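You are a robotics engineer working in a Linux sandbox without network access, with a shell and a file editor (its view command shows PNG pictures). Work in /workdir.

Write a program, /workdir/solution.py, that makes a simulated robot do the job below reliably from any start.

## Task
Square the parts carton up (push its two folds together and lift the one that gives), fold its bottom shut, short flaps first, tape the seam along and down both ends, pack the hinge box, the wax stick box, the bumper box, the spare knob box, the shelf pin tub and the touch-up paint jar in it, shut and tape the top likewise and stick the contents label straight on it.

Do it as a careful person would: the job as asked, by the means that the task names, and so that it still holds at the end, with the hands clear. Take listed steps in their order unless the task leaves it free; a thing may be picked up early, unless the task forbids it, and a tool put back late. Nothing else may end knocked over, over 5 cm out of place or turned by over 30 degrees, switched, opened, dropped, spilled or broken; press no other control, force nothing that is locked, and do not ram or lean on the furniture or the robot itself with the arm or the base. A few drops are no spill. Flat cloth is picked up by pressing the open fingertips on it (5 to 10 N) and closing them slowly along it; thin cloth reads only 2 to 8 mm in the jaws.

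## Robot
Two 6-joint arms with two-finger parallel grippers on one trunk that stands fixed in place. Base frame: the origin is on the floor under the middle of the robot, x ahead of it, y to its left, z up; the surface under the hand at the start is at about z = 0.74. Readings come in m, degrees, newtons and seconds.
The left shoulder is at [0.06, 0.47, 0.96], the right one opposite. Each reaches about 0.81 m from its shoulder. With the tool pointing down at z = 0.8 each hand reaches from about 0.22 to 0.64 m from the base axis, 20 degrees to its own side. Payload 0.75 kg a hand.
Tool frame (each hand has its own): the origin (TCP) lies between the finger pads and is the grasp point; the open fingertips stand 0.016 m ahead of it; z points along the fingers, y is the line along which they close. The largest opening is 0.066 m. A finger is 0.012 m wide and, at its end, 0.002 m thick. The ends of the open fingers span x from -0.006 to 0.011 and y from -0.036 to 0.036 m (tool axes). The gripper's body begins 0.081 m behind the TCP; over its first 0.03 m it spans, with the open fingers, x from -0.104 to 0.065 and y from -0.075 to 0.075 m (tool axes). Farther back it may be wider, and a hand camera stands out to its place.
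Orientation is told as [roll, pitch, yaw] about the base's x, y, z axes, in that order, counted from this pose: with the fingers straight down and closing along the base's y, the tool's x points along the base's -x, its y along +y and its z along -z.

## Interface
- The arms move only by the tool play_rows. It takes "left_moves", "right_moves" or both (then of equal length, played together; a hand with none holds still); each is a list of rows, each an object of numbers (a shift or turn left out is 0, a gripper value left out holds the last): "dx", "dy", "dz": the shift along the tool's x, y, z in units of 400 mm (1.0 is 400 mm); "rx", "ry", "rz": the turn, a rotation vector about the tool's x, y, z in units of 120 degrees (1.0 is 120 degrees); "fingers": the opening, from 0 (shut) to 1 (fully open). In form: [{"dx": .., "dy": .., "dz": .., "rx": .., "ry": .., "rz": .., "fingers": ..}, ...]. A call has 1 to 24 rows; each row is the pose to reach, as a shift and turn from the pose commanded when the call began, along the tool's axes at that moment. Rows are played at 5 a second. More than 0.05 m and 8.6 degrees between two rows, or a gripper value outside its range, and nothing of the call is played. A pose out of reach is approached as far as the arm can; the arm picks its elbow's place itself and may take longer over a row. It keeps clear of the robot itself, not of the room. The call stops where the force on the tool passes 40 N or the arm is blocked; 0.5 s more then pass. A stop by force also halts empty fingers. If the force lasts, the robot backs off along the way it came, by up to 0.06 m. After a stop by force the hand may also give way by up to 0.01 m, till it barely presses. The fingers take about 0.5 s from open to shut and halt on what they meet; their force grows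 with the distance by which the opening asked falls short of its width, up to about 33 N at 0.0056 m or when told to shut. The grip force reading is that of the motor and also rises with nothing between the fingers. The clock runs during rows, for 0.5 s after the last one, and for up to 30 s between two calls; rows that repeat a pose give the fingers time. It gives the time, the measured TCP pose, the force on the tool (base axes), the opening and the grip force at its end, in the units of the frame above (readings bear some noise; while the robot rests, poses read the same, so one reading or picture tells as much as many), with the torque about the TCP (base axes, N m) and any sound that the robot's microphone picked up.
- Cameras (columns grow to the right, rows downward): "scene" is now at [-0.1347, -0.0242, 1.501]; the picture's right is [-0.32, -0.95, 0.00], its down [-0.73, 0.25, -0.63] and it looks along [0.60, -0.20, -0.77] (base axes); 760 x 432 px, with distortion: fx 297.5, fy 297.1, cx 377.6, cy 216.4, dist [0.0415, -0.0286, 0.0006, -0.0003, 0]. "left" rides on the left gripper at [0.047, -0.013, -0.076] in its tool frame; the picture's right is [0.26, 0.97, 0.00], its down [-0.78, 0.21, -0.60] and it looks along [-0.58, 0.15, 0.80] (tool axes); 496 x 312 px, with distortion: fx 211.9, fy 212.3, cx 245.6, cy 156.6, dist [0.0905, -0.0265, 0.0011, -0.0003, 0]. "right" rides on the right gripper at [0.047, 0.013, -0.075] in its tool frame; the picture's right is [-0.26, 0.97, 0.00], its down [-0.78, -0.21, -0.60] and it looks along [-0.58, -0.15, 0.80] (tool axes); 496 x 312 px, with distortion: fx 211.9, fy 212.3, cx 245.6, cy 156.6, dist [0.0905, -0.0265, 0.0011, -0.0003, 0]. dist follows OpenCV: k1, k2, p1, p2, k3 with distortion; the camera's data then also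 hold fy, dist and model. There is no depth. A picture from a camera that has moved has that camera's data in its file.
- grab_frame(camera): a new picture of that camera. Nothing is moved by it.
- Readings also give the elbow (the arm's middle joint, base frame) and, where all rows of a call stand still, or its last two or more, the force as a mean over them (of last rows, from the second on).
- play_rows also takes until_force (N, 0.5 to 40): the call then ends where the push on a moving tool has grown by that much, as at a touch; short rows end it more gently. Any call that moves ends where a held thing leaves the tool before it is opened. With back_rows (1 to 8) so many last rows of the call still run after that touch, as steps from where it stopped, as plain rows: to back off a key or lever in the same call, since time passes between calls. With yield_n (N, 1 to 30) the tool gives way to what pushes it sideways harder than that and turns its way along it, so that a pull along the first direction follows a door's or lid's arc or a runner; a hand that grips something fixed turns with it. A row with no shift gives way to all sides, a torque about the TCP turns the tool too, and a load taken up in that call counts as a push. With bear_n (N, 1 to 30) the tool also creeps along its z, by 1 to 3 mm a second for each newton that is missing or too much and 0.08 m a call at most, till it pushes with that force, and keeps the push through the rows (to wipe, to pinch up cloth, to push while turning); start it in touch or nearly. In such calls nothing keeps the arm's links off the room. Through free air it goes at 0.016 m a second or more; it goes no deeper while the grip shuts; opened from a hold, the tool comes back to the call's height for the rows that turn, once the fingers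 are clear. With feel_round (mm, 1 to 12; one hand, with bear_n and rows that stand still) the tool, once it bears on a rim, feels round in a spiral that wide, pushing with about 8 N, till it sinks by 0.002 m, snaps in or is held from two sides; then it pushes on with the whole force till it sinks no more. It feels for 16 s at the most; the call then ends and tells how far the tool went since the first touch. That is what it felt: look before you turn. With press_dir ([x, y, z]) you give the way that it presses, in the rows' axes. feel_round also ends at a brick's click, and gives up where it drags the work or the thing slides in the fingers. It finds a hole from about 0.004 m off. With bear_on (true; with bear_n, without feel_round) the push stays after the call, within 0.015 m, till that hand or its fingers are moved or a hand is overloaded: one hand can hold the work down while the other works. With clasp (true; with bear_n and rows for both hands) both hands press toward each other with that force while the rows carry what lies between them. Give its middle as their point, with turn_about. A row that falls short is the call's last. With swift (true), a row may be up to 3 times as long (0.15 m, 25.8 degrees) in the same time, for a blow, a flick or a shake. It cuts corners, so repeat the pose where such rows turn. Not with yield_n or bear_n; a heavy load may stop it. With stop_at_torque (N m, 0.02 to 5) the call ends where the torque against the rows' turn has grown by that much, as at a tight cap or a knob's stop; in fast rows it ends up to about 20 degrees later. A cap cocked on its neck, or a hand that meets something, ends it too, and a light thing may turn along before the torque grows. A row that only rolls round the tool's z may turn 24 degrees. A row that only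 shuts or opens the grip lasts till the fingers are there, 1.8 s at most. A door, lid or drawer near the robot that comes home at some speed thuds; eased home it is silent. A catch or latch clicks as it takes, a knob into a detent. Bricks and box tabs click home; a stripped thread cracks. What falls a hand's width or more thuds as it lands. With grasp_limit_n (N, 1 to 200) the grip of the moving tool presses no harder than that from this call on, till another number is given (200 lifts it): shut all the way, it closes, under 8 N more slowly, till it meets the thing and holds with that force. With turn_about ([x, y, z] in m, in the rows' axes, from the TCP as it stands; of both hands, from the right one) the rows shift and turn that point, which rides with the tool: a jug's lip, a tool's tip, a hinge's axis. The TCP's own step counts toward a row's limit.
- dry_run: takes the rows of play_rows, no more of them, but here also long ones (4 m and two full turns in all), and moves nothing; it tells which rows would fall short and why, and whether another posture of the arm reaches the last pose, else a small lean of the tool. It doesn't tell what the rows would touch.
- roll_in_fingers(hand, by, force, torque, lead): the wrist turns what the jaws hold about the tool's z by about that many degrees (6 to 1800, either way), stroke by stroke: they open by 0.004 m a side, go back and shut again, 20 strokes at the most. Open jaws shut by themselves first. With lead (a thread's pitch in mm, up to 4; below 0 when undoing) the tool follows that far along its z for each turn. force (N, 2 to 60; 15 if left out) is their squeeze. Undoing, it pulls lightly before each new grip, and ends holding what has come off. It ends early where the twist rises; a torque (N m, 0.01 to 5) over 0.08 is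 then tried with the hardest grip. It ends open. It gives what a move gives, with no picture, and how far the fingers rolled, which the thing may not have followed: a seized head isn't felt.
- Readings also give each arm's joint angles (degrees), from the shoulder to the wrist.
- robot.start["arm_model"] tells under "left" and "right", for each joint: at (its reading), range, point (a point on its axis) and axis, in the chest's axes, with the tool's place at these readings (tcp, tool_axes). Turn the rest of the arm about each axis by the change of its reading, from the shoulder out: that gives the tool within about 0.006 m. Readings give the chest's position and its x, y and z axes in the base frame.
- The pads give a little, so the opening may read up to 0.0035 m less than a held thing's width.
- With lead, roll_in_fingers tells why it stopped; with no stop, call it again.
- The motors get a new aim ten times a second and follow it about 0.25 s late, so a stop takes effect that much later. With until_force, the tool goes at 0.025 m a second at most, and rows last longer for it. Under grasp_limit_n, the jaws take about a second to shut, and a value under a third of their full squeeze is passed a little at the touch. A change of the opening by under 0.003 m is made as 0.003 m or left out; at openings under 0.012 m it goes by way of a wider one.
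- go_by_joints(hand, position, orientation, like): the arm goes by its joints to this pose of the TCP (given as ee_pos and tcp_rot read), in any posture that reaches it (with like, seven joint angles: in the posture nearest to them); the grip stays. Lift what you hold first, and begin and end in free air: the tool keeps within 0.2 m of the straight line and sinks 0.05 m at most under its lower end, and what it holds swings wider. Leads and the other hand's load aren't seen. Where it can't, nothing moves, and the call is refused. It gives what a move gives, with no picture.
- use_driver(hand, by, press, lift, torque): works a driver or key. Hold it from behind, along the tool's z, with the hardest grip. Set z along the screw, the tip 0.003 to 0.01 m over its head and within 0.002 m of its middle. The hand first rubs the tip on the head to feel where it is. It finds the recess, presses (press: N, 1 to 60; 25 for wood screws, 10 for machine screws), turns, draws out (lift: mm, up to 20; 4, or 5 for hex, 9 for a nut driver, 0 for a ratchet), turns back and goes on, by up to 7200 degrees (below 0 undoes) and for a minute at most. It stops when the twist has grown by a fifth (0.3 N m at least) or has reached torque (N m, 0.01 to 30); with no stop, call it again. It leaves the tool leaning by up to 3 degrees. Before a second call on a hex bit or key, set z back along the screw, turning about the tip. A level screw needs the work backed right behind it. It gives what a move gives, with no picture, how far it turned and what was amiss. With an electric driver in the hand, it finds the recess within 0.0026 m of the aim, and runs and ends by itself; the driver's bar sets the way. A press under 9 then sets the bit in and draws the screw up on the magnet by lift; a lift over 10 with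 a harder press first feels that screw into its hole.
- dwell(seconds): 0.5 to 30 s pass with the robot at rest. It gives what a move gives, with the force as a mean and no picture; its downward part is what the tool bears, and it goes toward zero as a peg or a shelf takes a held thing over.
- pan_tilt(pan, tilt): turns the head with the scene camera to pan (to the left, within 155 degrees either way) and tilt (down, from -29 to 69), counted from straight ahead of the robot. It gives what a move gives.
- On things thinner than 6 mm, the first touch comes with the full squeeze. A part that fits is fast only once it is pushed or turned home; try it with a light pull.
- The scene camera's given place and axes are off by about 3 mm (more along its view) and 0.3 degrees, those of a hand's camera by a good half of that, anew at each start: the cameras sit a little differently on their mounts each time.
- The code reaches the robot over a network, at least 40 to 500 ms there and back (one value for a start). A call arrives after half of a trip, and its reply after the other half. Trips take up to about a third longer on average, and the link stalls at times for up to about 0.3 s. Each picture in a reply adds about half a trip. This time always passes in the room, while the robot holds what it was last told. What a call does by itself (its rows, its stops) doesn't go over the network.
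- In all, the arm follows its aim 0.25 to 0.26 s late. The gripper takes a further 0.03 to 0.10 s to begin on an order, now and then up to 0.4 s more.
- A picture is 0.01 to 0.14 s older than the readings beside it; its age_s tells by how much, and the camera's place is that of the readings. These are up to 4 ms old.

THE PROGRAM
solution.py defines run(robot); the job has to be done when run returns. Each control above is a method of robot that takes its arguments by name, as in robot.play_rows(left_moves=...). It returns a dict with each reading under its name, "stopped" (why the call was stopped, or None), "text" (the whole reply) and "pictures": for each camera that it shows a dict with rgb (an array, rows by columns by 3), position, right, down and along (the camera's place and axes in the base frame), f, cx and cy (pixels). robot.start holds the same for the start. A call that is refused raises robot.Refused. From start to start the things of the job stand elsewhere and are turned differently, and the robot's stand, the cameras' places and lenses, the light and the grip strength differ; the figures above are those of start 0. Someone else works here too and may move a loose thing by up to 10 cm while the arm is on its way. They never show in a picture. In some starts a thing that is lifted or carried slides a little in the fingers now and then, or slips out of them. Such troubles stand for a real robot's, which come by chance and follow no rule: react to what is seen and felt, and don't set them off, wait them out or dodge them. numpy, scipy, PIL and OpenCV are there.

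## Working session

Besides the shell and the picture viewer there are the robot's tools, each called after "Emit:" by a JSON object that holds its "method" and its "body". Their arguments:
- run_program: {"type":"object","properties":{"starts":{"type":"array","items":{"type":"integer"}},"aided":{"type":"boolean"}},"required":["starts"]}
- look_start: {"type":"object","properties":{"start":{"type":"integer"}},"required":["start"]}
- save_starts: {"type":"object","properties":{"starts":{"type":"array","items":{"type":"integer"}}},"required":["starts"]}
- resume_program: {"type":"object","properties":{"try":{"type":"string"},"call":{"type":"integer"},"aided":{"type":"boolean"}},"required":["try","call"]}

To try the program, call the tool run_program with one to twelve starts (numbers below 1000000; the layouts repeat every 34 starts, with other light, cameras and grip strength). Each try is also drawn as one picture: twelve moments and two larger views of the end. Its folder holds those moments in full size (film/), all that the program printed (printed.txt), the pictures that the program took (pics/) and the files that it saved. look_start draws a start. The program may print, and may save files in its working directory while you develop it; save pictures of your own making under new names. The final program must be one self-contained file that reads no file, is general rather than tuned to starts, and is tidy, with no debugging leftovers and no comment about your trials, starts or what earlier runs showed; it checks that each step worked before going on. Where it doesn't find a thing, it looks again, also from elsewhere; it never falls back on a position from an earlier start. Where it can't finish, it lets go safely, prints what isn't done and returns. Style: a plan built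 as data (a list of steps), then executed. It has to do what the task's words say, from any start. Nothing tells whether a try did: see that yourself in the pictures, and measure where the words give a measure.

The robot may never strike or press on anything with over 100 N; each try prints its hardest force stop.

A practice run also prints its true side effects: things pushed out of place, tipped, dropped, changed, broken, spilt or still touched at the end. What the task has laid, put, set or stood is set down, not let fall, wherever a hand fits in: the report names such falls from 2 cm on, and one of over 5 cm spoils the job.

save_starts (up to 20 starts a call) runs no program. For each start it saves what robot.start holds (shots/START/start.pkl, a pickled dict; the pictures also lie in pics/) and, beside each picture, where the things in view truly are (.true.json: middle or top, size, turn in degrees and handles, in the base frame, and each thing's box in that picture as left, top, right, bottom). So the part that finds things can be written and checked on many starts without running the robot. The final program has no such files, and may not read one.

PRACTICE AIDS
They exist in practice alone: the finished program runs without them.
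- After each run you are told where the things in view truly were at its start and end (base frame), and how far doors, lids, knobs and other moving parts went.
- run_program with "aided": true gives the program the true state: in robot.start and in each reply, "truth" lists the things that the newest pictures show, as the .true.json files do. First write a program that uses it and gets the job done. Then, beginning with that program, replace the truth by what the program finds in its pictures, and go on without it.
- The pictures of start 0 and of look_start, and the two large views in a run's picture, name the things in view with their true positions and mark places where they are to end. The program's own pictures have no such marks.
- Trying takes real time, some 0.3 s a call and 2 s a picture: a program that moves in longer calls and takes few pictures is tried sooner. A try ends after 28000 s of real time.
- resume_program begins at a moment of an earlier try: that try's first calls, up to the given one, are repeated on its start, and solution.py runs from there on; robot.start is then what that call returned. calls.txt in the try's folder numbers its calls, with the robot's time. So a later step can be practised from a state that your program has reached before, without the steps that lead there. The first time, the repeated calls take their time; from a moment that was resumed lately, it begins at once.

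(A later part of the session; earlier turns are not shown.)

```bash
cd /workdir && cat src/ways.py src/plan.py
```

```text
# ---------------------------------------------------------------- the hands' ways, given the things' places

L, R = HANDS


def joined(*ways):
    """Ways for both hands, one after the other."""
    return {hand: sum((way[hand] for way in ways), []) for hand in HANDS}


def press_way(flat, goal):
    """The right hand's open fingertips press on the flat carton and drag it; it follows a turn only while it slides."""
    strokes = 1 + 2 * int(abs(goal.yaw - flat.yaw) / 9 + 0.6)
    way = []
    for k in range(strokes + 1):
        share = k / strokes
        at = Flat(flat.middle + (goal.middle - flat.middle) * share - 0.04 * Y * (k % 2 == 1 and k < strokes), flat.yaw + (goal.yaw - flat.yaw) * share)
        way.append((*tip(at.at(-0.015, 0, 0.011), aim(at.yaw + 180, 84)), -10 * Z))
    return [raised(way[0], 0.07), raised(way[0], 0.012)] + way + [raised(way[-1], 0.004), raised(way[-1], 0.07)]


def squaring_ways(flat):
    """The left hand's way as a stop at the left fold; the right one's in parts: push, lift, bend over, let back."""
    fold, crease, u = flat.at(-0.205, 0.01), flat.at(0.035, 0.01, 0.004), flat.along

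    def stop(along, up):
        return tip(fold + along * u + up * Z, aim(flat.yaw + 15, 48, -90))

    def poke(angle, push, up=0.0, force=(0, 0)):
        """One fingertip is at the right fold; as that rises, the other one comes down on the upper wall."""
        axes = aim(flat.yaw + 180, np.interp(angle, [40, 75, 85], [45, 80, 90]), np.interp(angle, [40, 85], [28, 45]))
        edge = crease + WIDTH * (np.cos(np.radians(angle)) * u + np.sin(np.radians(angle)) * Z)
        other = axes[:, 1] * np.sign(axes[:, 1] @ (Z - u))
        return (*tip(edge - push * u + up * Z + 0.004 * axes[:, 0] + 0.034 * other, axes), -force[0] * u - force[1] * Z)

    left = [stop(-0.015, 0.04), stop(-0.014, -0.001), stop(0.006, -0.001), stop(-0.04, 0.02), stop(-0.15, 0.2)]
    right = [[poke(2, -0.015, 0.04), poke(2, -0.014, -0.003), poke(2, 0.012, -0.003)],
             [poke(8, 0.012), poke(14, 0.012), poke(20, 0.008)] + [poke(angle, 0.004) for angle in range(30, 71, 10)]
             + [poke(78, 0.002, 0, (0, 3)), poke(85, 0, 0.003, (1, 8))],
             [poke(angle, 0, 0.003, (np.interp(angle, [90, 125], [1, 0]), np.interp(angle, [100, 130], [8, 5]))) for angle in range(95, 136, 10)],
             [poke(angle, 0, up) for angle, up in ((128, 0.003), (118, 0.005), (108, 0.008), (100, 0.015), (100, 0.05))]]
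    return left, right


def lying_tube(flat):
    return Carton(flat.at(-0.08), flat.yaw, LYING, shear=5)


Carry = namedtuple("Carry", "roll turn up top force")
CARRIES = {(LYING, ON_FLAPS): Carry(90, -90, 0, 0.94, 12), (ON_FLAPS, ON_FLAPS): Carry(0, 0, 0, 0.91, 12),
           (ON_FLAPS, UPRIGHT): Carry(-35, 180, -0.025, 0.94, 12), (UPRIGHT, UPRIGHT): Carry(180, 0, 0.025, 0.85, 15)}


def carry_stages(K, goal):
    """Where the clasped point goes, as (point, azimuth, roll): from the carton's place, through the air, to the goal."""
    carry = CARRIES[K.stance, goal.stance]
    start = K.centre + carry.up * K.up
    end = goal.centre + carry.up * np.cos(np.radians(carry.turn)) * Z
    over = [(vec(*(start + (end - start) * k)[:2], carry.top), K.yaw + (goal.yaw - K.yaw) * k, carry.roll + carry.turn * k)
            for k in np.linspace(0, 1, 13)]
    return [(start, *over[0][1:])] + over + [(end, *over[-1][1:])]


def carried_surface(K, stages):
    """Points of the carton all along its way."""
    start, _, first = stages[0]
    own = K.surface() - start
    return np.vstack([p + own @ (rot(Z, az - K.yaw) @ rot(K.along, roll - first)).T for p, az, roll in stages])


def beside(stage):
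    return clasp(stage[0] + 0.02 * Z, *stage[1:], 0.035)


def carry_ways(stages):
    return joined(beside(stages[0]), *(clasp(*stage) for stage in stages), beside(stages[-1]))


def clasp(point, az, roll, gap=0.0, force=0.0, skew=0.0):
    """Both hands on the carton's end walls: the left one is a pivot, the right one's two fingertips turn it."""
    u = heading(az)
    up, lean = rot(u, roll) @ Z, np.radians(6 * np.cos(np.radians(roll)))
    z = rot(Z, skew) @ (-np.cos(lean) * u - np.sin(lean) * up)
    left, right = aim(az, 7), frame(z, np.cross(z, up))
    reach = (LENGTH / 2 + BOARD + 0.001 + gap) * u
    return {L: [(*tip(point - reach + 0.006 * left[:, 0], left), force * u)],
            R: [(*tip(point + reach - 0.002 * right[:, 0], right), -force * u)]}


def flap_ways(K, kind, first, last, effort=1.0):
    """Both hands' shut fingertips push a pair of flaps from one angle to another, against each other."""
    az, ways = K.yaw, {}
    if kind == "short":
        hands = {L: (-1, aim(az - K.shear, 60)), R: (1, aim(az - K.shear + 180, 60))}
        radii, moments, shift = [0.068, 0.05], [0, 0.3, 0.35, 0.12], 0.0
    else:
        hands = {L: (1, aim(az - 28, 42, 90)), R: (-1, aim(az + 91, 55, 180))}
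        radii, moments, shift = [0.066, 0.066], [0, 0.4, 0.45, 0.3], -0.055
    for hand, (side, axes) in hands.items():
        hinge, inward = K.hinge(kind, side)
        ways[hand] = []
        for angle in np.linspace(first, last, int(abs(last - first) / 12) + 2):
            radius, moment = np.interp(angle, [60, 110], radii), np.interp(angle, [-3, 15, 45, 90], moments)
            point = on_flap(hinge + shift * K.along, inward, angle, radius, 0.006)
            ways[hand].append((*tip(point, axes), on_flap(0, inward, angle, 0, -effort * moment / radius)))
    return ways


def hold_way(K):
    """The left hand's open fingertips press one long flap each."""
    axes = aim(K.yaw, 50)
    return [(*tip(K.at(-0.07, 0, up), axes), -force * Z) for up, force in ((0.085, 0), (0.05, 0), (0.03, 3), (0.004, 14))]


def side_hold_way(K):
    """The left hand holds the carton down beside the seam."""
    axes = aim(K.yaw - 45, 27, -90)
    return [(*tip(K.at(-0.068, across, up), axes), -force * Z) for across, up, force in ((0.08, 0.04, 0), (0.06, 0.015, 0), (0.06, 0.004, 12))]


def gun_pose(K, grip, along, up, lean, twist=0.0, push=(0, 0)):
    """The tool pose that puts the roller over the seam; the gun leans forward by lean and pushes along and down."""
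    c, s = np.cos(np.radians(lean)), np.sin(np.radians(lean))
    x, y = s * K.along - c * Z, c * K.along + s * Z
    axes = rot(K.along, -twist) @ np.column_stack([x, y, np.cross(x, y)])
    return (*placed(grip, K.at(along, 0, up) - axes @ ROLLER, axes), push[0] * K.along - push[1] * Z)


def tape_ways(K, grip):
    """The roller's way in parts: to the far wall, up it, along the first of the seam, along the rest, down the near wall, away."""
    low = K.stance == UPRIGHT
    tail, start, end, twist = (0.043, -60, 66, 14) if low else (0.06, -66, 70, 0)
    parts = ([(0.17, -tail + 0.04, start), (0.16, -tail + 0.01, start), (0.14, -tail, start)],
             [(0.133, -tail, start, 0, (-6, 0)), (0.133, -0.008, start, 0, (-6, 0)), (0.145, 0.02, -40), (0.108, 0.025, 0)],
             [(0.108, 0.012, 0, 0, (0, 6)), (0.03, 0.012, 5, 0, (0, 6))],
             [(-0.108, 0.012, 10, 0, (0, 6)), (-0.115, 0.025, 25), (-0.15, 0.015, 56, twist / 3), (-0.148, -0.014, end, twist / 2)],
             [(-0.134, -0.014, end, twist / 2, (5, 0)), (-0.134, -tail - 0.003, end, twist, (5, 0))],
             [(-0.155, -tail, end - 5, twist), (-0.16, -0.025, 50, twist / 2), (-0.16, 0, 35), (-0.16, 0.03, 20), (-0.16, 0.07, 10)])
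    return [[gun_pose(K, grip, *point) for point in part] for part in parts]


def gun_way(gun, grip, tilt):
    """Down to the handle; the tool is tilted sideways a little, which keeps the wrist off its limit."""
    p, axes = gun.handle + gun.axes @ grip[0], gun.axes @ rot(X, -tilt) @ grip[1]
    return [(p - back * axes[:, 2], axes) for back in (0.09, 0.04, 0)]


def raising_way(gun, grip, tilt):
    """Held out level, the gun would sink between the fingers: it is rolled up on its rim, and only then lifted."""
    rim = gun.handle + gun.axes @ RIM
    way = [(*placed(grip, rim - axes @ RIM, axes), -2.5 * Z) for axes in (gun.axes @ rot(X, -angle) for angle in np.linspace(tilt, 75, 14))]
    return way + [raised(way[-1], 0.06)]


def berth_pose(K, item, grip, along, up):
    """The item leans toward the carton's middle, so that the gripper fits between the flaps, and stands on its inner edge."""
    berth = BERTHS[item.name]
    half = np.copysign(item.size[1] / 2, berth.across)
    axes = rot(K.along, 460 * berth.across) @ rot(Z, K.yaw)
    edge = vec(*K.at(along, berth.across - half)[:2], TABLE + berth.level + up)
    return placed(grip, edge + half * axes[:, 1], axes)


def packing_way(K, item, grip):
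    """Over the carton, down into it, along to the berth, down onto it."""
    berth = BERTHS[item.name]
    low = berth_pose(K, item, grip, berth.first, 0.009)
    return [(vec(*low[0][:2], 0.985), low[1]), raised(low, 0.04), low,
            berth_pose(K, item, grip, berth.last, 0.008), berth_pose(K, item, grip, berth.last, -0.001)]


def pinching_way(feeder, turn):
    """The left hand takes the label by its free corner and peels it off."""
    p, axes = tip(feeder.middle + feeder.axes @ vec(-0.047, 0.013, -0.001), aim(feeder.yaw + turn, 14, -90))
    return [(p - back * axes[:, 2], axes) for back in (0.075, 0.04, 0)] + [
        (p + feeder.axes @ by, axes) for by in (vec(-0.01, 0, 0.02), vec(-0.03, 0, 0.06), vec(-0.04, 0.02, 0.13))]


def laying_way(K, turn):
    """The label's far end hangs down and touches first; then the rest is laid on, and the fingers draw back."""
    axes = aim(K.yaw + turn, 8, -90)
    way = [tip(K.at(-0.047 + 0.016 * min(1, up / 0.05) ** 2, LABEL_ACROSS + 0.013, up + 0.002), axes)
           for up in (0.1, 0.07, 0.05, 0.04, 0.03, 0.02, 0.008)]
    return way + [(way[-1][0] - back * axes[:, 2] + up * Z, axes) for back, up in ((0.035, 0), (0.085, 0.04))]


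def dab_way(K, along):
    """The right hand's open fingertips press the label on."""
    axes = aim(K.yaw + 180, 55)
    return [(*tip(K.at(along, LABEL_ACROSS, up), axes), -force * Z) for up, force in ((0.04, 0), (0.008, 0), (0.002, 10))]


# ---------------------------------------------------------------- the plan

class Job(Labeller):
    def empty_hands(self):
        """Stop pressing, and put down what the hands hold."""
        for hand in HANDS:
            if self.arm[hand].push.any():
                self.lift_off(hand)
        if "gun" not in self.things and self.held[R] is not None:
            self.return_gun()
        for hand, (item, grip) in self.carried.items():
            if item.name not in self.things and item.name not in self.packed and self.held[hand] is not None:
                self.set_down(hand, item, grip)

    def look_round(self):
        """Find the loose items again."""
        loose = [name for name in self.items if name not in self.packed]
        for name in loose:
            self.note_item(self.items[name])
        if loose:
            self.note_items(self.scene(10), loose)

    def look_for_carton(self, before):
        """Find the carton again, as it is thought to be or as it was before."""
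        if before is not None:
            view = self.scene()
            fits = [fit for guess in (before, self.carton) for fit in (fit_carton(guess, [view]), find_carton(guess, view))]
            carton, share = max(fits, key=lambda fit: fit[1])
            check(self, "carton", carton, share)  # DEV
            self.note_carton(carton if share > 0.8 else before)

    def attempt(self, action, *arguments):
        try:
            action(self, *arguments)
        except (Trouble, self.robot.Refused) as trouble:
            print("Trouble:", trouble)
            return False
        return True

    def carry_out(self, step):
        """Do a step; after any trouble, clear the hands, look again and start it anew."""
        before = self.carton
        for _ in range(step.tries):
            if all(self.attempt(*action) for action in step.actions):
                return True
            for action in ((Job.empty_hands,), (Job.rest,), (Job.look_round,), (Job.look_for_carton, before)):
                self.attempt(*action)
        return False


Step = namedtuple("Step", "what actions tries", defaults=(4,))


def closing(end, stance):
    place = Job.bring_to_closing_place, stance
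    return [Step(f"fold the {end} shut, short flaps first", [place, (Job.fold, "short"), (Job.fold, "long")]),
            Step(f"tape the {end}", [place, (Job.tape,)])]


PLAN = [
    Step("calibrate the arms and cameras", [(Job.calibrate,)], 2),
    Step("find the things", [(Job.survey,)]),
    *(Step("set the items aside", [(Job.clear_one,)], 5) for _ in ITEMS),
    Step("square the carton up", [(Job.slide_flat,), (Job.square,)]),
    Step("stand the carton bottom up", [(Job.bring_to_closing_place, ON_FLAPS)]),
    *closing("bottom", ON_FLAPS),
    Step("turn the carton over", [(Job.bring_to_packing_place,)]),
    *(Step(f"pack the {name}", [(Job.bring_to_packing_place,), (Job.pack, name)], 5) for name in BERTHS),
    *closing("top", UPRIGHT),
    Step("stick the label on", [(Job.bring_to_label_place,), (Job.stick_label,)], 3),
]


def run(robot):
    MOUNT.update(NOMINAL)
    job = Job(robot)
    for number, step in enumerate(PLAN):
        if not job.carry_out(step):
            print("Not done:", "; ".join(dict.fromkeys(left.what for left in PLAN[number:])))
            break
    else:
        print("The carton is packed, taped and labelled.")
    job.attempt(Job.rest)
```

```bash
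cd /workdir && sed -n 1,345p src/skills.py
```

```text
# ---------------------------------------------------------------- getting one's bearings

class Surveyor(Planner):
    def __init__(self, robot):
        super().__init__(robot)
        self.head, self.items, self.packed, self.carried = None, {}, [], {}
        self.carton = self.placed = self.placed_for = None

    def scene(self, pan=-10, tilt=52):
        if self.head != (pan, tilt):
            self.call("pan_tilt", pan=pan, tilt=tilt)
            self.call("dwell", seconds=0.5)
            self.head = pan, tilt
        return self.look("scene")

    def rest(self, *hands):
        """Take the arms out of the head camera's view, unless they hold or press something."""
        for hand in hands or HANDS:
            busy = self.held[hand] is not None or self.arm[hand].push.any()
            if not busy and np.linalg.norm(self.target(hand)[0] - REST[hand][0]) > 0.03:
                self.transfer(hand, ik(hand, *REST[hand]))

    def calibrate(self):
        """Find the errors of the joints, mounts and cameras from views of the taped rectangle."""
        self.swing(REST, {L: 1, R: 1})
        shots = [("scene", self.scene(*head), None) for head in ((-50, 58), (15, 50), (-20, 52))]
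        mark = find_mark(shots[-1][1])
        for hand in HANDS:
            for p, angles in CALIBRATION_POSES[hand]:
                self.swing({hand: (vec(*p), aim(*angles))})
                self.call("dwell", seconds=0.5)
                shots.append((hand, self.picture(hand), self.arm[hand].q))
            self.swing({hand: REST[hand]})
        fit, support = fit_calibration(shots, mark)
        print(support, fit["mark"])  # DEV
        if min(support[L], support[R]) < 3:
            raise Trouble("the hand cameras see too little of the marked work place")
        self.use_calibration(fit)

    def use_calibration(self, fit):
        self.fit = fit  # DEV
        MOUNT.update(fit["mount"])
        self.camera_fix, self.mark = fit["camera"], vec(*fit["mark"], TABLE)
        for hand, arm in self.arm.items():
            arm.goal, arm.offset = arm.goal + fit["offset"][hand], fit["offset"][hand]
        self.things["back of the bench"] = [block(self.mark + vec(0.28, 0, 0.13), (0.2, 0.46, 0.26)),
                                            block(self.mark + vec(0.32, 1.0, 0.14), (0.2, 0.7, 0.28))]

    def map_bench(self):
        self.rest()
        views = [self.scene(35), self.scene(10)]
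        self.clutter = Clutter(views, self.mark)
        return views[-1]

    def survey(self):
        """Find all the things of the job, and the bare places on the bench."""
        view = self.map_bench()
        self.see_feeder()
        self.note_items(view, ITEMS)
        self.see_gun()
        self.see_flat()
        missing = [name for name in ITEMS if name not in self.items]
        if missing:
            raise Trouble(f"cannot find the {missing[0]}")

    def search(self, what, find, fit, pans):
        """Find a thing with the head camera, if need be from other directions and with the arms out of the way."""
        for pan in pans:
            view = self.scene(pan)
            thing, score = find(view)
            thing, share = fit(thing, [view])
            check(self, what, thing, score, share)  # DEV
            if score > 0.3 and share > 0.6:
                return thing
            self.rest()
        raise Trouble(f"cannot find the {what}")

    def see_feeder(self):
        self.feeder = self.search("label", lambda view: find_label(view, (0.35, self.mark[1] + 0.17), (0.8, self.mark[1] + 0.65)),
                                  fit_label, (0, 10, -10))
        self.things.update(feeder=self.feeder.blocks(), label=self.feeder.label_blocks())
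        return self.feeder

    def see_gun(self):
        self.gun = self.search("tape gun", lambda view: find_gun(view, (0.18, -1.05), (0.85, self.mark[1] - 0.1)), fit_gun, (-35, -45, -25))
        self.things["gun"] = self.gun.blocks()
        return self.gun

    def see_flat(self):
        self.flat = self.search("flat carton", lambda view: find_flat(view, (0.12, -0.85), (0.8, 0.2)), fit_flat, (-20, -30, -10))
        self.things["carton"] = self.flat.blocks()
        return self.flat

    def note_item(self, item):
        self.items[item.name], self.things[item.name] = item, item.blocks()

    def all_but(self, name):
        """The blocks of the things that an item can neither be in nor on."""
        return self.blocks((name, "robot", "bench", "label", "carton"))

    def note_items(self, view, names):
        """Note where the picture shows the items, unless they are seen, or may be hidden, where they are known to be."""
        for name in names:
            known = self.items.get(name)
            item, sure = find_item(name, view, self.mark + vec(-0.18, -0.05, 0), (0.72, 0.8), self.all_but(name))
            check(self, name, item, sure, filling(known, view) if known else -1)  # DEV
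            if known is not None and (np.linalg.norm(item.foot - known.foot) < 0.012 or likeness(known, view) > min(sure, 0.45)
                                      or view.sees(known.points(), self.blocks((name, "bench"))).mean() < 0.4):
                continue
            if sure > (0.3 if item.round else 0.13):
                self.note_item(item)


# ---------------------------------------------------------------- moving the items

class Handler(Surveyor):
    @staticmethod
    def pick_way(item, grip):
        p, axes = placed(grip, item.foot, rot(Z, item.yaw))
        return [(p - back * axes[:, 2], axes) for back in (0.08, 0.035, 0)] + [(p + 0.06 * Z, axes)]

    def rate_grip(self, hand, item, grip):
        return self.rate(hand, self.pick_way(item, grip), item.fingers(0.02), (item.name, "bench"))

    def ranked_grips(self, hand, item, grips):
        """(rating, the item as seen from the end that is gripped, grip), best first."""
        options = [(min(self.rate_grip(hand, held, grip), 0.014) - 0.004 * (1 + grip[1][2, 2]) - 0.02 * (1 - grip[1][1, 1])
                    - 0.00001 * abs(wrap(held.yaw)), held, grip) for held in item.symmetries() for grip in grips]
        return sorted(options, key=lambda option: -option[0])

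    def see_item(self, hand, known):
        """Find an item with a hand's camera, near where it is known to be."""
        view = self.look(hand)
        seen, sure = find_item(known.name, view, known.foot - 0.13, known.foot + 0.13, self.all_but(known.name))
        check(self, known.name, seen, sure, filling(known, view))  # DEV
        if (sure < 0.25 or np.linalg.norm(seen.foot - known.foot) > 0.04) and filling(known, view) > 0.7:
            seen = Item(known.name, known.foot, known.yaw, known.size)
        elif sure < 0.2:
            raise Trouble(f"the {known.name} is not where it was")
        self.note_item(seen)
        return seen

    def pick(self, hand, name, choose):
        """Pick an item up; choose(item) gives the item as it is to be gripped, and the grip."""
        for _ in range(4):
            item, grip = choose(self.items[name])
            self.make_ready(hand, self.pick_way(item, grip), 1)
            self.settle(hand)
            seen = self.see_item(hand, self.items[name])
            seen.yaw = item.yaw + (0 if item.round else wrap(seen.yaw - item.yaw, 90 if name == KNOB else 180))
            if np.linalg.norm(seen.foot - item.foot) < 0.012 and abs(seen.yaw - item.yaw) < 12:
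                break
        else:
            raise Trouble(f"the {name} does not keep its place")
        _, near, at, up = self.pick_way(seen, grip)
        slant = seen.size[1] * (1 / grip[1][1, 1] - 1) * 1.6
        self.go(hand, *near, fingers=seen.fingers(0.02 + slant))
        self.settle(hand)
        self.go(hand, *at, step=0.012)
        self.settle(hand, 0.003, 1)
        show(self, hand, 'pick')  # DEV
        width = self.grip(hand, 0)
        print('  width', width)  # DEV
        if not -0.006 < width - seen.size[1] < 0.006 + slant:
            self.grip(hand, 1)
            self.go(hand, *up)
            raise Trouble(f"the fingers missed the {name}")
        del self.things[name]
        self.held[hand], self.arm[hand].load, self.carried[hand] = seen.balls(grip), (0.6, np.zeros(3)), (seen, grip)
        self.go(hand, *up, step=0.02)
        self.check_holding(hand, seen.size[1])
        return seen, grip

    def check_holding(self, hand, width):
        if self.arm[hand].opening < width - 0.01:
            self.let_go(hand)
            raise Slipped(f"something slipped out of the {hand} hand")

    def set_down(self, hand, item, grip):
        hover, near, at, up = self.pick_way(item, grip)
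        self.make_ready(hand, [up, at, hover])
        self.go(hand, *raised(at, 0.015))
        self.settle(hand)
        self.check_holding(hand, item.size[1])
        self.go(hand, *raised(at, -0.002), step=0.008)
        self.let_go(hand)
        self.grip(hand, (self.arm[hand].opening + 0.014) / FULL_OPENING)
        self.trace({hand: [near, hover]})
        self.note_item(item)

    def can_be_packed(self, item):
        return self.ranked_grips(L, item, packing_grips(item)[:1])[0][0] > 0.006

    def free_spot(self, hand, item, grip, places, yaws, margin, suits):
        """The item at the first of the places where it can be set down, and which suits it."""
        stack = stacked(self.blocks((item.name, "bench")))
        for place in places:
            for yaw in yaws:
                spot = Item(item.name, place, yaw, item.size)
                outline = np.vstack([spot.points(), place + np.outer((1, -1), heading(yaw + 90)) * (item.size[1] / 2 + 0.009)])
                if (self.clutter.room(outline) > margin and distances(outline, stack).min() > 0.025
                        and self.rate_grip(hand, spot, grip) > 0.008 and suits(spot)):
                    return spot
        return None

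    def move_item(self, hand, name, grips, *where):
        """Bring an item to a free spot; the arguments after its grips are those of free_spot."""
        spots = []

        def choose(item):
            for rating, held, grip in self.ranked_grips(hand, item, grips(item))[:8]:
                spots.append(rating > 0.002 and self.free_spot(hand, held, grip, *where))
                if spots[-1]:
                    print('  grip', hand, round(rating, 4), round(held.yaw), turn_of(grip[1] @ DOWN).round(), spots[-1].foot, spots[-1].yaw)  # DEV
                    return held, grip
            raise OutOfReach(f"the {hand} hand finds no grip on the {name}")

        _, grip = self.pick(hand, name, choose)
        self.set_down(hand, spots[-1], grip)

    def aside(self):
        """The items that stand out of the way of the work on the carton."""
        return [item for item in self.items.values() if item.foot[1] > 0.30]

    def leaves_all_in_reach(self, spot):
        known, self.things[spot.name] = self.things[spot.name], spot.blocks()
        near = [item for item in self.aside() if item.name != spot.name and np.linalg.norm(item.foot - spot.foot) < 0.17]
        good = all(map(self.can_be_packed, [spot] + near))
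        self.things[spot.name] = known
        return good

    def bring_nearer(self, name):
        """Bring an item that the left hand cannot take well to the middle of the bench."""
        self.map_bench()
        item = self.items[name]
        ways = [(R, square_grips, 0.004), (L, slanting_grips, 0), (R, slanting_grips, 0)]
        hand, grips, _ = max(ways, key=lambda way: self.ranked_grips(way[0], item, way[1](item))[0][0] + way[2])
        middle = vec(0.36, 0.02, TABLE) if hand == R else vec(0.42, 0.1, TABLE)
        places = sorted((middle + vec(x, y, 0) for x in np.arange(-0.08, 0.14, 0.02) for y in np.arange(-0.1, 0.16, 0.02)),
                        key=lambda p: np.linalg.norm(p - middle))
        self.move_item(hand, name, grips, places, (0, 180, 40, -140, -45, 135, 90, -90), 0.012,
                       lambda spot: self.ranked_grips(L, spot, square_grips(spot))[0][0] > 0.01)
        if hand == R:
            self.rest(R)

    def set_aside(self, name):
        item = self.items[name]
        if self.ranked_grips(L, item, square_grips(item))[0][0] < 0.007:
            self.bring_nearer(name)
        places = [vec(x, y, TABLE) for x in np.arange(0.28, 0.54, 0.015) for y in np.arange(0.315, 0.72, 0.005)]
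        places = sorted((p for p in places if self.clutter.room([p]) > 0.03), key=lambda p: 0.03 * p[1] + 0.01 * p[0] - self.clutter.room([p]))
        self.move_item(L, name, square_grips, places, (0, 180), 0.003, self.leaves_all_in_reach)

    def clear_one(self):
        """Set aside the nearest item that is in the way of the work on the carton."""
        waiting = [item for item in self.items.values() if item not in self.aside()]
        if waiting:
            self.set_aside(min(waiting, key=lambda item: np.linalg.norm(item.foot - MOUNT[L][0])).name)
            self.note_items(self.scene(10), [item.name for item in self.items.values() if item not in self.aside()])


# ---------------------------------------------------------------- squaring and carrying the carton

NOT_CARTON = ("carton", "bench")
CLASP_FINGERS, SHUT = {L: 0, R: 0.85}, {L: 0, R: 0}


class Erector(Handler):
    def note_carton(self, carton):
        self.carton, self.things["carton"] = carton, carton.blocks()
        return carton

    def see_carton(self):
        for pan in (-10, -10, 5, -25):
            view = self.scene(pan)
            carton, share = fit_carton(self.carton, [view])
            if share < 0.85:
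                carton, share = max((carton, share), find_carton(self.carton, view), key=lambda fit: fit[1])
            check(self, "carton", carton, share)  # DEV
            if share > 0.8:
                return self.note_carton(carton)
            self.rest()
        raise Trouble(f"cannot find the carton {self.carton.stance}")

    def get_ready(self, see, ways, fingers):
        """Bring the hands to the first poses of ways(thing), and again if the thing has been moved meanwhile."""
        thing = see()
        for _ in range(4):
            planned = ways(thing)
            for hand in planned:
                self.make_ready(hand, planned[hand], fingers[hand])
            thing = see()
            if all(np.linalg.norm(ways(thing)[hand][0][0] - planned[hand][0][0]) < 0.012 for hand in planned):
                return thing
        raise Trouble("the carton does not keep its place")

    def squaring_ratings(self, flat):
        tube = lying_tube(flat)
        yield self.clearance(flat.surface()) - 0.005
        yield self.clearance(Carton(flat.at(-0.145), flat.yaw, LYING, shear=-45).surface()) - 0.005
        left, right = squaring_ways(flat)
        yield self.rate(L, left, 0, NOT_CARTON)
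        yield self.rate(R, sum(right, []), 1, NOT_CARTON)
        yield self.rate_both(joined(beside((tube.centre, tube.yaw, 90)), clasp(tube.centre, tube.yaw, 90)),
                             CLASP_FINGERS, NOT_CARTON)

    def slide_flat(self):
        """Drag the flat carton to where both hands can work on it."""
        _, goal = best_of((Flat(*at) for at in places_round(0.39, -0.305, -90, (-0.048, 0.04, -0.06, 0.04), (0, 6, -6, 12, 18))),
                          self.squaring_ratings, 0.012)
        print('  goal', goal.middle, goal.yaw)  # DEV
        for _ in range(5):
            flat = self.see_flat()
            if np.linalg.norm(flat.middle - goal.middle) < 0.008 and abs(flat.yaw - goal.yaw) < 3:
                return
            way = press_way(self.get_ready(self.see_flat, lambda flat: {R: press_way(flat, goal)}, {R: 1}), goal)
            self.trace({R: way[:3]}, step=0.015)
            self.trace({R: way[3:]}, step=0.015, turn=3)
        if min(self.squaring_ratings(self.see_flat())) < 0.003:
            raise Trouble("the flat carton does not slide to its place")

    def square(self):
        """Push the folds together, lift the right one and bend the carton past the square, so that it stays open."""
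        def ways(flat):
            left, right = squaring_ways(flat)
            return {L: left, R: sum(right, [])}

        flat = self.get_ready(self.see_flat, ways, {L: 0, R: 1})
        left, (push, lift, over, back) = squaring_ways(flat)
        self.trace({L: left[:1], R: push[:1]})
        for hand in HANDS:
            self.settle(hand)
        self.trace({L: left[1:2], R: push[1:2]}, step=0.015)
        self.trace({L: left[2:3], R: push[2:]}, step=0.006); show(self, L); show(self, R); carton(self)
        self.trace({R: lift}, step=0.01); show(self, R); carton(self)
        self.trace({L: left[3:]}); carton(self)
        self.trace({R: over}, step=0.015); show(self, R); carton(self)
        self.call("dwell", seconds=2)
        self.trace({R: back}, step=0.015); carton(self)
        self.note_carton(lying_tube(flat))
        if abs(self.see_carton().shear) > 20:
            raise Trouble("the carton does not stay open")
```

```bash
cd /workdir && sed -n 346,669p src/skills.py
```

```text
    def carry_ratings(self, K, goal):
        stages = carry_stages(K, goal)
        yield min(0.02, self.clearance(carried_surface(K, stages)) - 0.005) + max(0, 0.02 - self.clearance(K.surface()))
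        ways = carry_ways(stages)
        yield min(self.reach(hand, ways[hand]) for hand in HANDS) + 0.005
        yield self.rate_both({hand: way[5:] for hand, way in ways.items()}, CLASP_FINGERS, NOT_CARTON)

    def stands_well(self, ratings):
        K, placed = self.carton, self.placed
        if ratings == self.placed_for and np.linalg.norm(K.centre - placed.centre) < 0.015 and abs(K.yaw - placed.yaw) < 5:
            return True
        return all(rating > 0.005 for rating in ratings(K))

    def see_placed_carton(self):
        K = self.see_carton()
        if not self.stands_well(self.placed_for):
            raise Trouble("the carton is not where it was put")
        return K

    def relocate(self, ratings, places, stance, anyway=False):
        """Bring the carton to the best rated of the places, unless it stands well where it is."""
        K = goal = self.see_carton()
        if anyway or K.stance != stance or not self.stands_well(ratings):
            rating, goal = best_of((Carton(*at, stance, K.flaps if K.stance == stance else (0, 0)) for at in places),
                                   lambda goal: one_by_one(ratings(goal), self.carry_ratings(K, goal)), 0.014)
            if rating < -0.004:
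                raise OutOfReach("there is no place for the carton that both hands can reach")
            print('  goal', goal.centre, goal.yaw)  # DEV
            self.carry(goal)
        self.placed, self.placed_for = goal, ratings

    def carry(self, goal):
        """Clasp the carton between both hands, lift it, turn it about its length and set it down at the goal."""
        K = self.get_ready(self.see_carton, lambda K: carry_ways(carry_stages(K, goal)), CLASP_FINGERS)
        (first, *over, last), force = carry_stages(K, goal), CARRIES[K.stance, goal.stance].force
        self.trace(clasp(*first, gap=0.014))
        for hand in HANDS:
            self.settle(hand)
        self.trace(joined(clasp(*first, gap=0.001), clasp(*first, force=force)), step=0.007); show(self, L); show(self, R); carton(self)
        self.trace(clasp(*over[0], force=force), step=0.015); box_truth(self)
        self.trace(joined(*(clasp(*stage, force=force) for stage in over[1:])), step=0.015, turn=5); show(self, L); show(self, R); box_truth(self)
        self.trace(clasp(last[0] + 0.012 * Z, *last[1:], force=force), step=0.015)
        self.trace(clasp(last[0] - 0.004 * Z, *last[1:], force=force), step=0.006)
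        self.note_carton(goal)
        skew = 0.0
        for _ in range(3 if goal.stance == ON_FLAPS and goal.flaps[0] < 30 else 0):
            if abs(self.see_carton().shear) < 1.2:
                break
            skew = np.clip(skew + self.carton.shear, -8, 8)
            self.trace(clasp(*last, force=force, skew=skew))
        self.trace(joined(clasp(*last, skew=skew), clasp(*last, gap=0.012, skew=skew), beside(last)), step=0.008)
        self.see_carton()


# ---------------------------------------------------------------- shutting and taping

FOLD_TO = {"short": 140, "long": 86}


class Sealer(Erector):
    jammed = None

    def closing_ratings(self, K):
        yield self.clearance(K.surface()) - 0.005
        way = sum(tape_ways(K, GUN_GRIP), [])
        yield self.reach(R, way) - 0.005
        yield self.rate(L, side_hold_way(K), 0, NOT_CARTON)
        holding = arm_balls(L, ik(L, *side_hold_way(K)[-1][:2]), 0)
        yield min(gap_between(holding, arm_balls(R, q, 0.022, GUN_HELD)) for q in postures_for(R, way[8:])[0][1][::2]) - 0.003
        held, self.held[R] = self.held[R], GUN_HELD
        rating = min(self.rate(R, part, 0.33, NOT_CARTON + ("gun",)) + spare for part, spare in ((way[:5], 0.016), (way[4:], 0)))
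        self.held[R] = held
        yield rating
        yield self.rate(L, hold_way(K), 1, NOT_CARTON)
        for kind, angle in FOLD_TO.items():
            yield self.rate_both(flap_ways(K, kind, -20, angle), SHUT, NOT_CARTON)

    def bring_to_closing_place(self, stance):
        places = places_round(0.378, -0.125, -64, (-0.048, 0.03, -0.06, 0.035), (0, -4, 4, 8, -7))
        self.relocate(self.closing_ratings, places, stance, anyway=stance == ON_FLAPS and self.jammed == "short")

    def lag(self, hand):
        """How far the hand is from where it should be."""
        return float(np.linalg.norm(self.pose(hand)[0] - self.target(hand)[0]))

    def fold(self, kind):
        """Fold a pair of flaps far enough for their creases to set, and let them spring back."""
        if self.carton.flaps[1] > 30:
            return
        top, self.jammed = FOLD_TO[kind], None
        K = self.get_ready(self.see_placed_carton, lambda K: dict(reversed(flap_ways(K, kind, -20, top).items())), SHUT)
        self.trace({hand: way[:1] for hand, way in flap_ways(K, kind, -20, top).items()})
        for hand in HANDS:
            self.settle(hand)
        for first, last in ((-20, 30), (30, 80), (80, top)):
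            went = self.trace(flap_ways(K, kind, first, last), step=0.015); show(self, L); show(self, R); carton(self)
            if not went or last < 90 and max(map(self.lag, HANDS)) > 0.016:
                self.jammed = kind
                self.trace(flap_ways(K, kind, first, -20, 0))
                raise Trouble(f"the {kind} flaps jam")
        self.call("dwell", seconds=12 if kind == "short" else 3); carton(self)
        self.trace(flap_ways(K, kind, top, 55 if kind == "short" else 30, 0), step=0.015)
        self.trace({hand: [raised(self.target(hand), 0.05)] for hand in HANDS})
        self.note_carton(K.with_flaps(84, 0 if kind == "short" else 50))
        self.see_carton()

    def press(self, way, fingers):
        self.make_ready(L, way, fingers)
        self.settle(L)
        self.trace({L: way[1:]}, step=0.012); show(self, L, 'press'); carton(self)

    def lift_off(self, hand):
        p, axes = self.target(hand)
        self.trace({hand: [(p + 0.01 * Z, axes), (p + 0.035 * Z - 0.025 * axes[:, 2], axes)]}, step=0.008)

    def gun_ways(self, gun, grip=GUN_GRIP):
        """The ways down to the gun and up with it, with the least tilt that the wrist allows."""
        for tilt in range(6, 24, 2):
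            down, up = gun_way(gun, grip, tilt), raising_way(gun, grip, tilt)
            try:
                margin, path = postures_for(R, down + up)[0]
            except OutOfReach:
                continue
            if min(margin, *(joint_margin(q - self.arm[R].offset) for q in path)) > 2.5:
                print('  tilt', tilt)  # DEV
                return down, up
        raise OutOfReach("the right hand does not reach the tape gun")

    def take_gun(self):
        self.rest(R)
        gun = self.get_ready(self.see_gun, lambda gun: {R: sum(self.gun_ways(gun), [])}, {R: 0.7})
        self.settle(R)
        seen, share = fit_gun(gun, [self.look(R)]); check(self, "tape gun", seen, share)
        self.gun = seen if share > 0.5 else gun
        (above, near, at), up = self.gun_ways(self.gun)
        self.go(R, *near)
        self.settle(R)
        self.go(R, *at, step=0.015)
        self.settle(R, 0.003, 1); show(self, R, 'gun')
        width = self.grip(R, 0); print('  gun', width, self.reply['right_grip_force'])
        if not 0.014 < width < 0.036:
            self.grip(R, 0.7)
            self.go(R, *above)
            raise Trouble("the fingers missed the tape gun's handle")
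        del self.things["gun"]
        self.hold_gun(GUN_GRIP)
        self.trace({R: up[:1]}, step=0.006); show(self, R); self.look(R); true_grip(self, GUN_GRIP)
        self.trace({R: up[1:-1]}, step=0.015); show(self, R); true_grip(self, GUN_GRIP)
        self.trace({R: up[-1:]}, step=0.015); show(self, R); true_grip(self, GUN_GRIP)

    def hold_gun(self, grip):
        self.gun_grip, self.held[R] = grip, in_tool(GUN_BALLS, grip)
        self.arm[R].load = 4.3, (vec(0.11, 0.01, 0) - grip[0]) @ grip[1]
        self.arm[R].point = (ROLLER - grip[0]) @ grip[1]

    def see_gun_in_hand(self):
        self.check_holding(R, 0.022)
        views = [self.look(R), self.scene(-25)]
        grip, share = fit_grip(GUN_RED, gun_edges, self.gun_grip, self.pose(R), views, (0.012, 0.006, 0.003))
        print('  gun grip', grip[0], turn_of(grip[1] @ GUN_GRIP[1].T).round(1), round(share, 2)); true_grip(self, self.gun_grip)  # DEV
        if share < 0.3 or pivot_between(grip, self.gun_grip) < 6:
            grip = self.gun_grip[0] + (share > 0.3) * (grip[0] - self.gun_grip[0]) * X, self.gun_grip[1]
        self.hold_gun(grip)
        return grip

    def return_gun(self):
        down, up = self.gun_ways(self.gun, self.gun_grip)
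        self.make_ready(R, (down + up)[::-1])
        down, up = self.gun_ways(self.gun, self.see_gun_in_hand())
        self.go(R, *raised(up[-2], 0.015))
        self.settle(R)
        self.trace({R: up[-2::-1]}, step=0.012); show(self, R)
        self.let_go(R)
        self.trace({R: [between(up[0], down[-1], 0.5)]})
        self.grip(R, 0.7)
        self.trace({R: down[-2::-1]})
        self.things["gun"] = self.gun.blocks()

    def roll(self, K, first, last):
        """Lead the gun through these parts of its way along the carton."""
        grip = self.see_gun_in_hand()
        parts = tape_ways(K, grip)
        if self.reach(R, sum(parts[first:], [])) < 0.002:
            raise Trouble("the tape gun has turned in the fingers")
        for number in range(first, last + 1):
            for point in parts[number]:
                self.trace({R: [point]}, step=0.01); print(self.n, gun_true(self, K, grip))
            if number in (0, 1, 3):
                self.settle(R)

    def tape(self):
        K = self.see_placed_carton()
        self.rest(L)
        self.take_gun()
        self.make_ready(R, sum(tape_ways(K, self.gun_grip), []))
        K = self.get_ready(self.see_placed_carton, lambda K: {L: hold_way(K)}, {L: 1})
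        self.press(hold_way(K), 1)
        self.note_carton(K.with_flaps(90, 90))
        K = self.see_carton()
        self.roll(K, 0, 2)
        self.lift_off(L)
        self.press(side_hold_way(K), 0)
        self.roll(K, 3, 5)
        self.lift_off(L)
        self.return_gun()
        self.rest(L)
        self.check_tape()

    def check_tape(self):
        """Each hand's camera looks at its end of the strip."""
        K = self.see_carton()
        for hand, side in ((R, 1), (L, -1)):
            view = self.view_from(hand, K.at(side * 0.27, 0, 0.12), K.at(side * 0.1, 0, -0.02))
            places = [(side * along, 0.002) for along in (0.01, 0.04, 0.07, 0.1)] + [(side * 0.124, up) for up in (-0.012, -0.022, -0.032)]
            print('  tape', [round(tape_contrast(view, K, side * .124, -d / 100), 1) for d in range(1, 8)])  # DEV
            if any(tape_contrast(view, K, *place) < 0.15 for place in places):
                raise Trouble("the tape does not run along the whole seam and down both ends")


# ---------------------------------------------------------------- packing and labelling

class Packer(Sealer):
    def rate_berth(self, K, item, grip):
        return self.rate(L, packing_way(K, item, grip), item.fingers(0.01), NOT_CARTON + (item.name,))

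    def packing_ratings(self, K):
        yield self.clearance(K.surface()) - 0.005
        yield 0.008 + 0.3 * (self.clutter.bare_to - K.surface()[:, 1].max())
        for item in map(self.items.get, BERTHS):
            yield max(self.rate_berth(K, item, grip) for grip in packing_grips(item))
        stage = carry_stages(K, K)[0]
        yield self.rate_both(joined(beside(stage), clasp(*stage)), CLASP_FINGERS, NOT_CARTON)

    def bring_to_packing_place(self):
        self.relocate(self.packing_ratings, places_round(0.36, 0, -78, (-0.048, 0.04, -0.075, 0.05), (0, 6, -6, 12, -12, 18)), UPRIGHT)

    def packing_grip(self, item):
        """The item as it is to be gripped, and the grip; None if the left hand cannot bring it from its place to its berth."""
        grips = [grip for grip in packing_grips(item) if self.rate_berth(self.carton, item, grip) > 0.002]
        options = [option for grip in grips for option in self.ranked_grips(L, item, [grip])[:1] if option[0] > 0]
        return max(options, key=lambda option: min(option[0], 0.005))[1:] if options else None

    def pack(self, name):
        def choose(item):
            choice = self.packing_grip(item)
            if choice is None:
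                raise OutOfReach(f"the left hand cannot bring the {name} into the carton")
            return choice

        if self.packing_grip(self.items[name]) is None:
            self.set_aside(name)
        item, grip = self.pick(L, name, choose)
        K = self.get_ready(self.see_placed_carton, lambda K: {L: packing_way(K, item, grip)}, {L: None})
        over, above, low, along, at = packing_way(K, item, grip)
        self.check_holding(L, item.size[1])
        self.go(L, *over)
        self.settle(L)
        self.go(L, *above, step=0.02)
        self.settle(L); show(self, L, 'above')
        self.go(L, *low, step=0.012)
        self.settle(L, 0.002, 2); show(self, L, 'low')
        self.trace({L: [along, at]}, step=0.006)
        self.settle(L, 0.003, 1); show(self, L, 'at')
        self.check_holding(L, item.size[1])
        self.let_go(L)
        self.grip(L, item.fingers(0.01))
        self.go(L, *raised(at, 0.03), step=0.012)
        self.go(L, *raised(at, over[0][2] - at[0][2]))
        berth, view = BERTHS[name], self.view_from(L, K.at(0, 0, 0.27), K.at(0, 0, -0.08))
        seen, share = fit_item(Item(name, (*K.at(berth.last, berth.across)[:2], TABLE + berth.level), K.yaw, item.size), [view], blocks=K.blocks())
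        check(self, name, seen, share, filling(seen, view)); in_carton(self, name)
        self.packed.append(name)


LABEL_TURNS = (-55, -60, -50, -65, -45, -70)


class Labeller(Packer):
    def rate_turn(self, K, turn):
        """How well the label can be brought onto the carton with the fingers turned so far from its length."""
        skip = NOT_CARTON + ("label",)
        return min(self.rate(L, laying_way(K, turn), 0, skip), self.rate(L, pinching_way(self.feeder, turn), 0.35, skip, K.blocks()) + 0.002)

    def label_ratings(self, K):
        yield self.clearance(K.surface()) - 0.005
        yield self.rate(R, dab_way(K, 0.046) + dab_way(K, -0.048), 0.7, NOT_CARTON)
        yield best_of(LABEL_TURNS, lambda turn: [self.rate_turn(K, turn)], 0.014)[0]

    def bring_to_label_place(self):
        self.see_feeder()
        self.relocate(self.label_ratings, places_round(0.355, -0.15, -56, (-0.036, 0.03, -0.06, 0.065), (0, -5, 5, -10)), UPRIGHT)

    def stick_label(self):
        K = self.see_placed_carton()
        _, turn = best_of(LABEL_TURNS, lambda turn: [self.rate_turn(K, turn)], 0.014); print('  turn', turn, _)
        feeder = self.get_ready(self.see_feeder, lambda feeder: {L: pinching_way(feeder, turn)}, {L: 0.35})
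        far, near, at, *up = pinching_way(feeder, turn)
        self.go(L, *near)
        self.settle(L)
        self.look(L)  # DEV
        self.go(L, *at, step=0.01)
        self.settle(L); show(self, L)
        print(self.grip(L, 0))
        self.trace({L: up}, step=0.008); label_true(self, K)
        del self.things["label"]
        self.held[L] = np.array([(0, 0, 0.02, 0.01)])
        K = self.get_ready(self.see_carton, lambda K: {L: laying_way(K, turn)}, {L: None}); label_true(self, K)
        way = laying_way(K, turn)
        self.go(L, *way[1])
        self.settle(L)
        self.trace({L: way[2:-2]}, step=0.005); label_true(self, K); show(self, L)
        self.let_go(L)
        self.make_ready(R, dab_way(K, 0.03), 0.7)
        self.settle(R)
        self.trace({R: dab_way(K, 0.03)[1:]}, step=0.01); label_true(self, K)
        self.grip(L, 0.15)
        self.trace({L: way[-2:-1]}, step=0.004)
        self.trace({L: way[-1:]}); label_true(self, K)
        self.rest(L)
        for last, along in ((0.03, 0.046), (0.046, 0), (0, -0.025), (-0.025, -0.048)):
            self.trace({R: [dab_way(K, last)[1]] + dab_way(K, along)[1:]}, step=0.012); label_true(self, K)
        self.trace({R: dab_way(K, along)[1::-1]})
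        self.rest()
        K = self.see_carton(); label_true(self, K)
```

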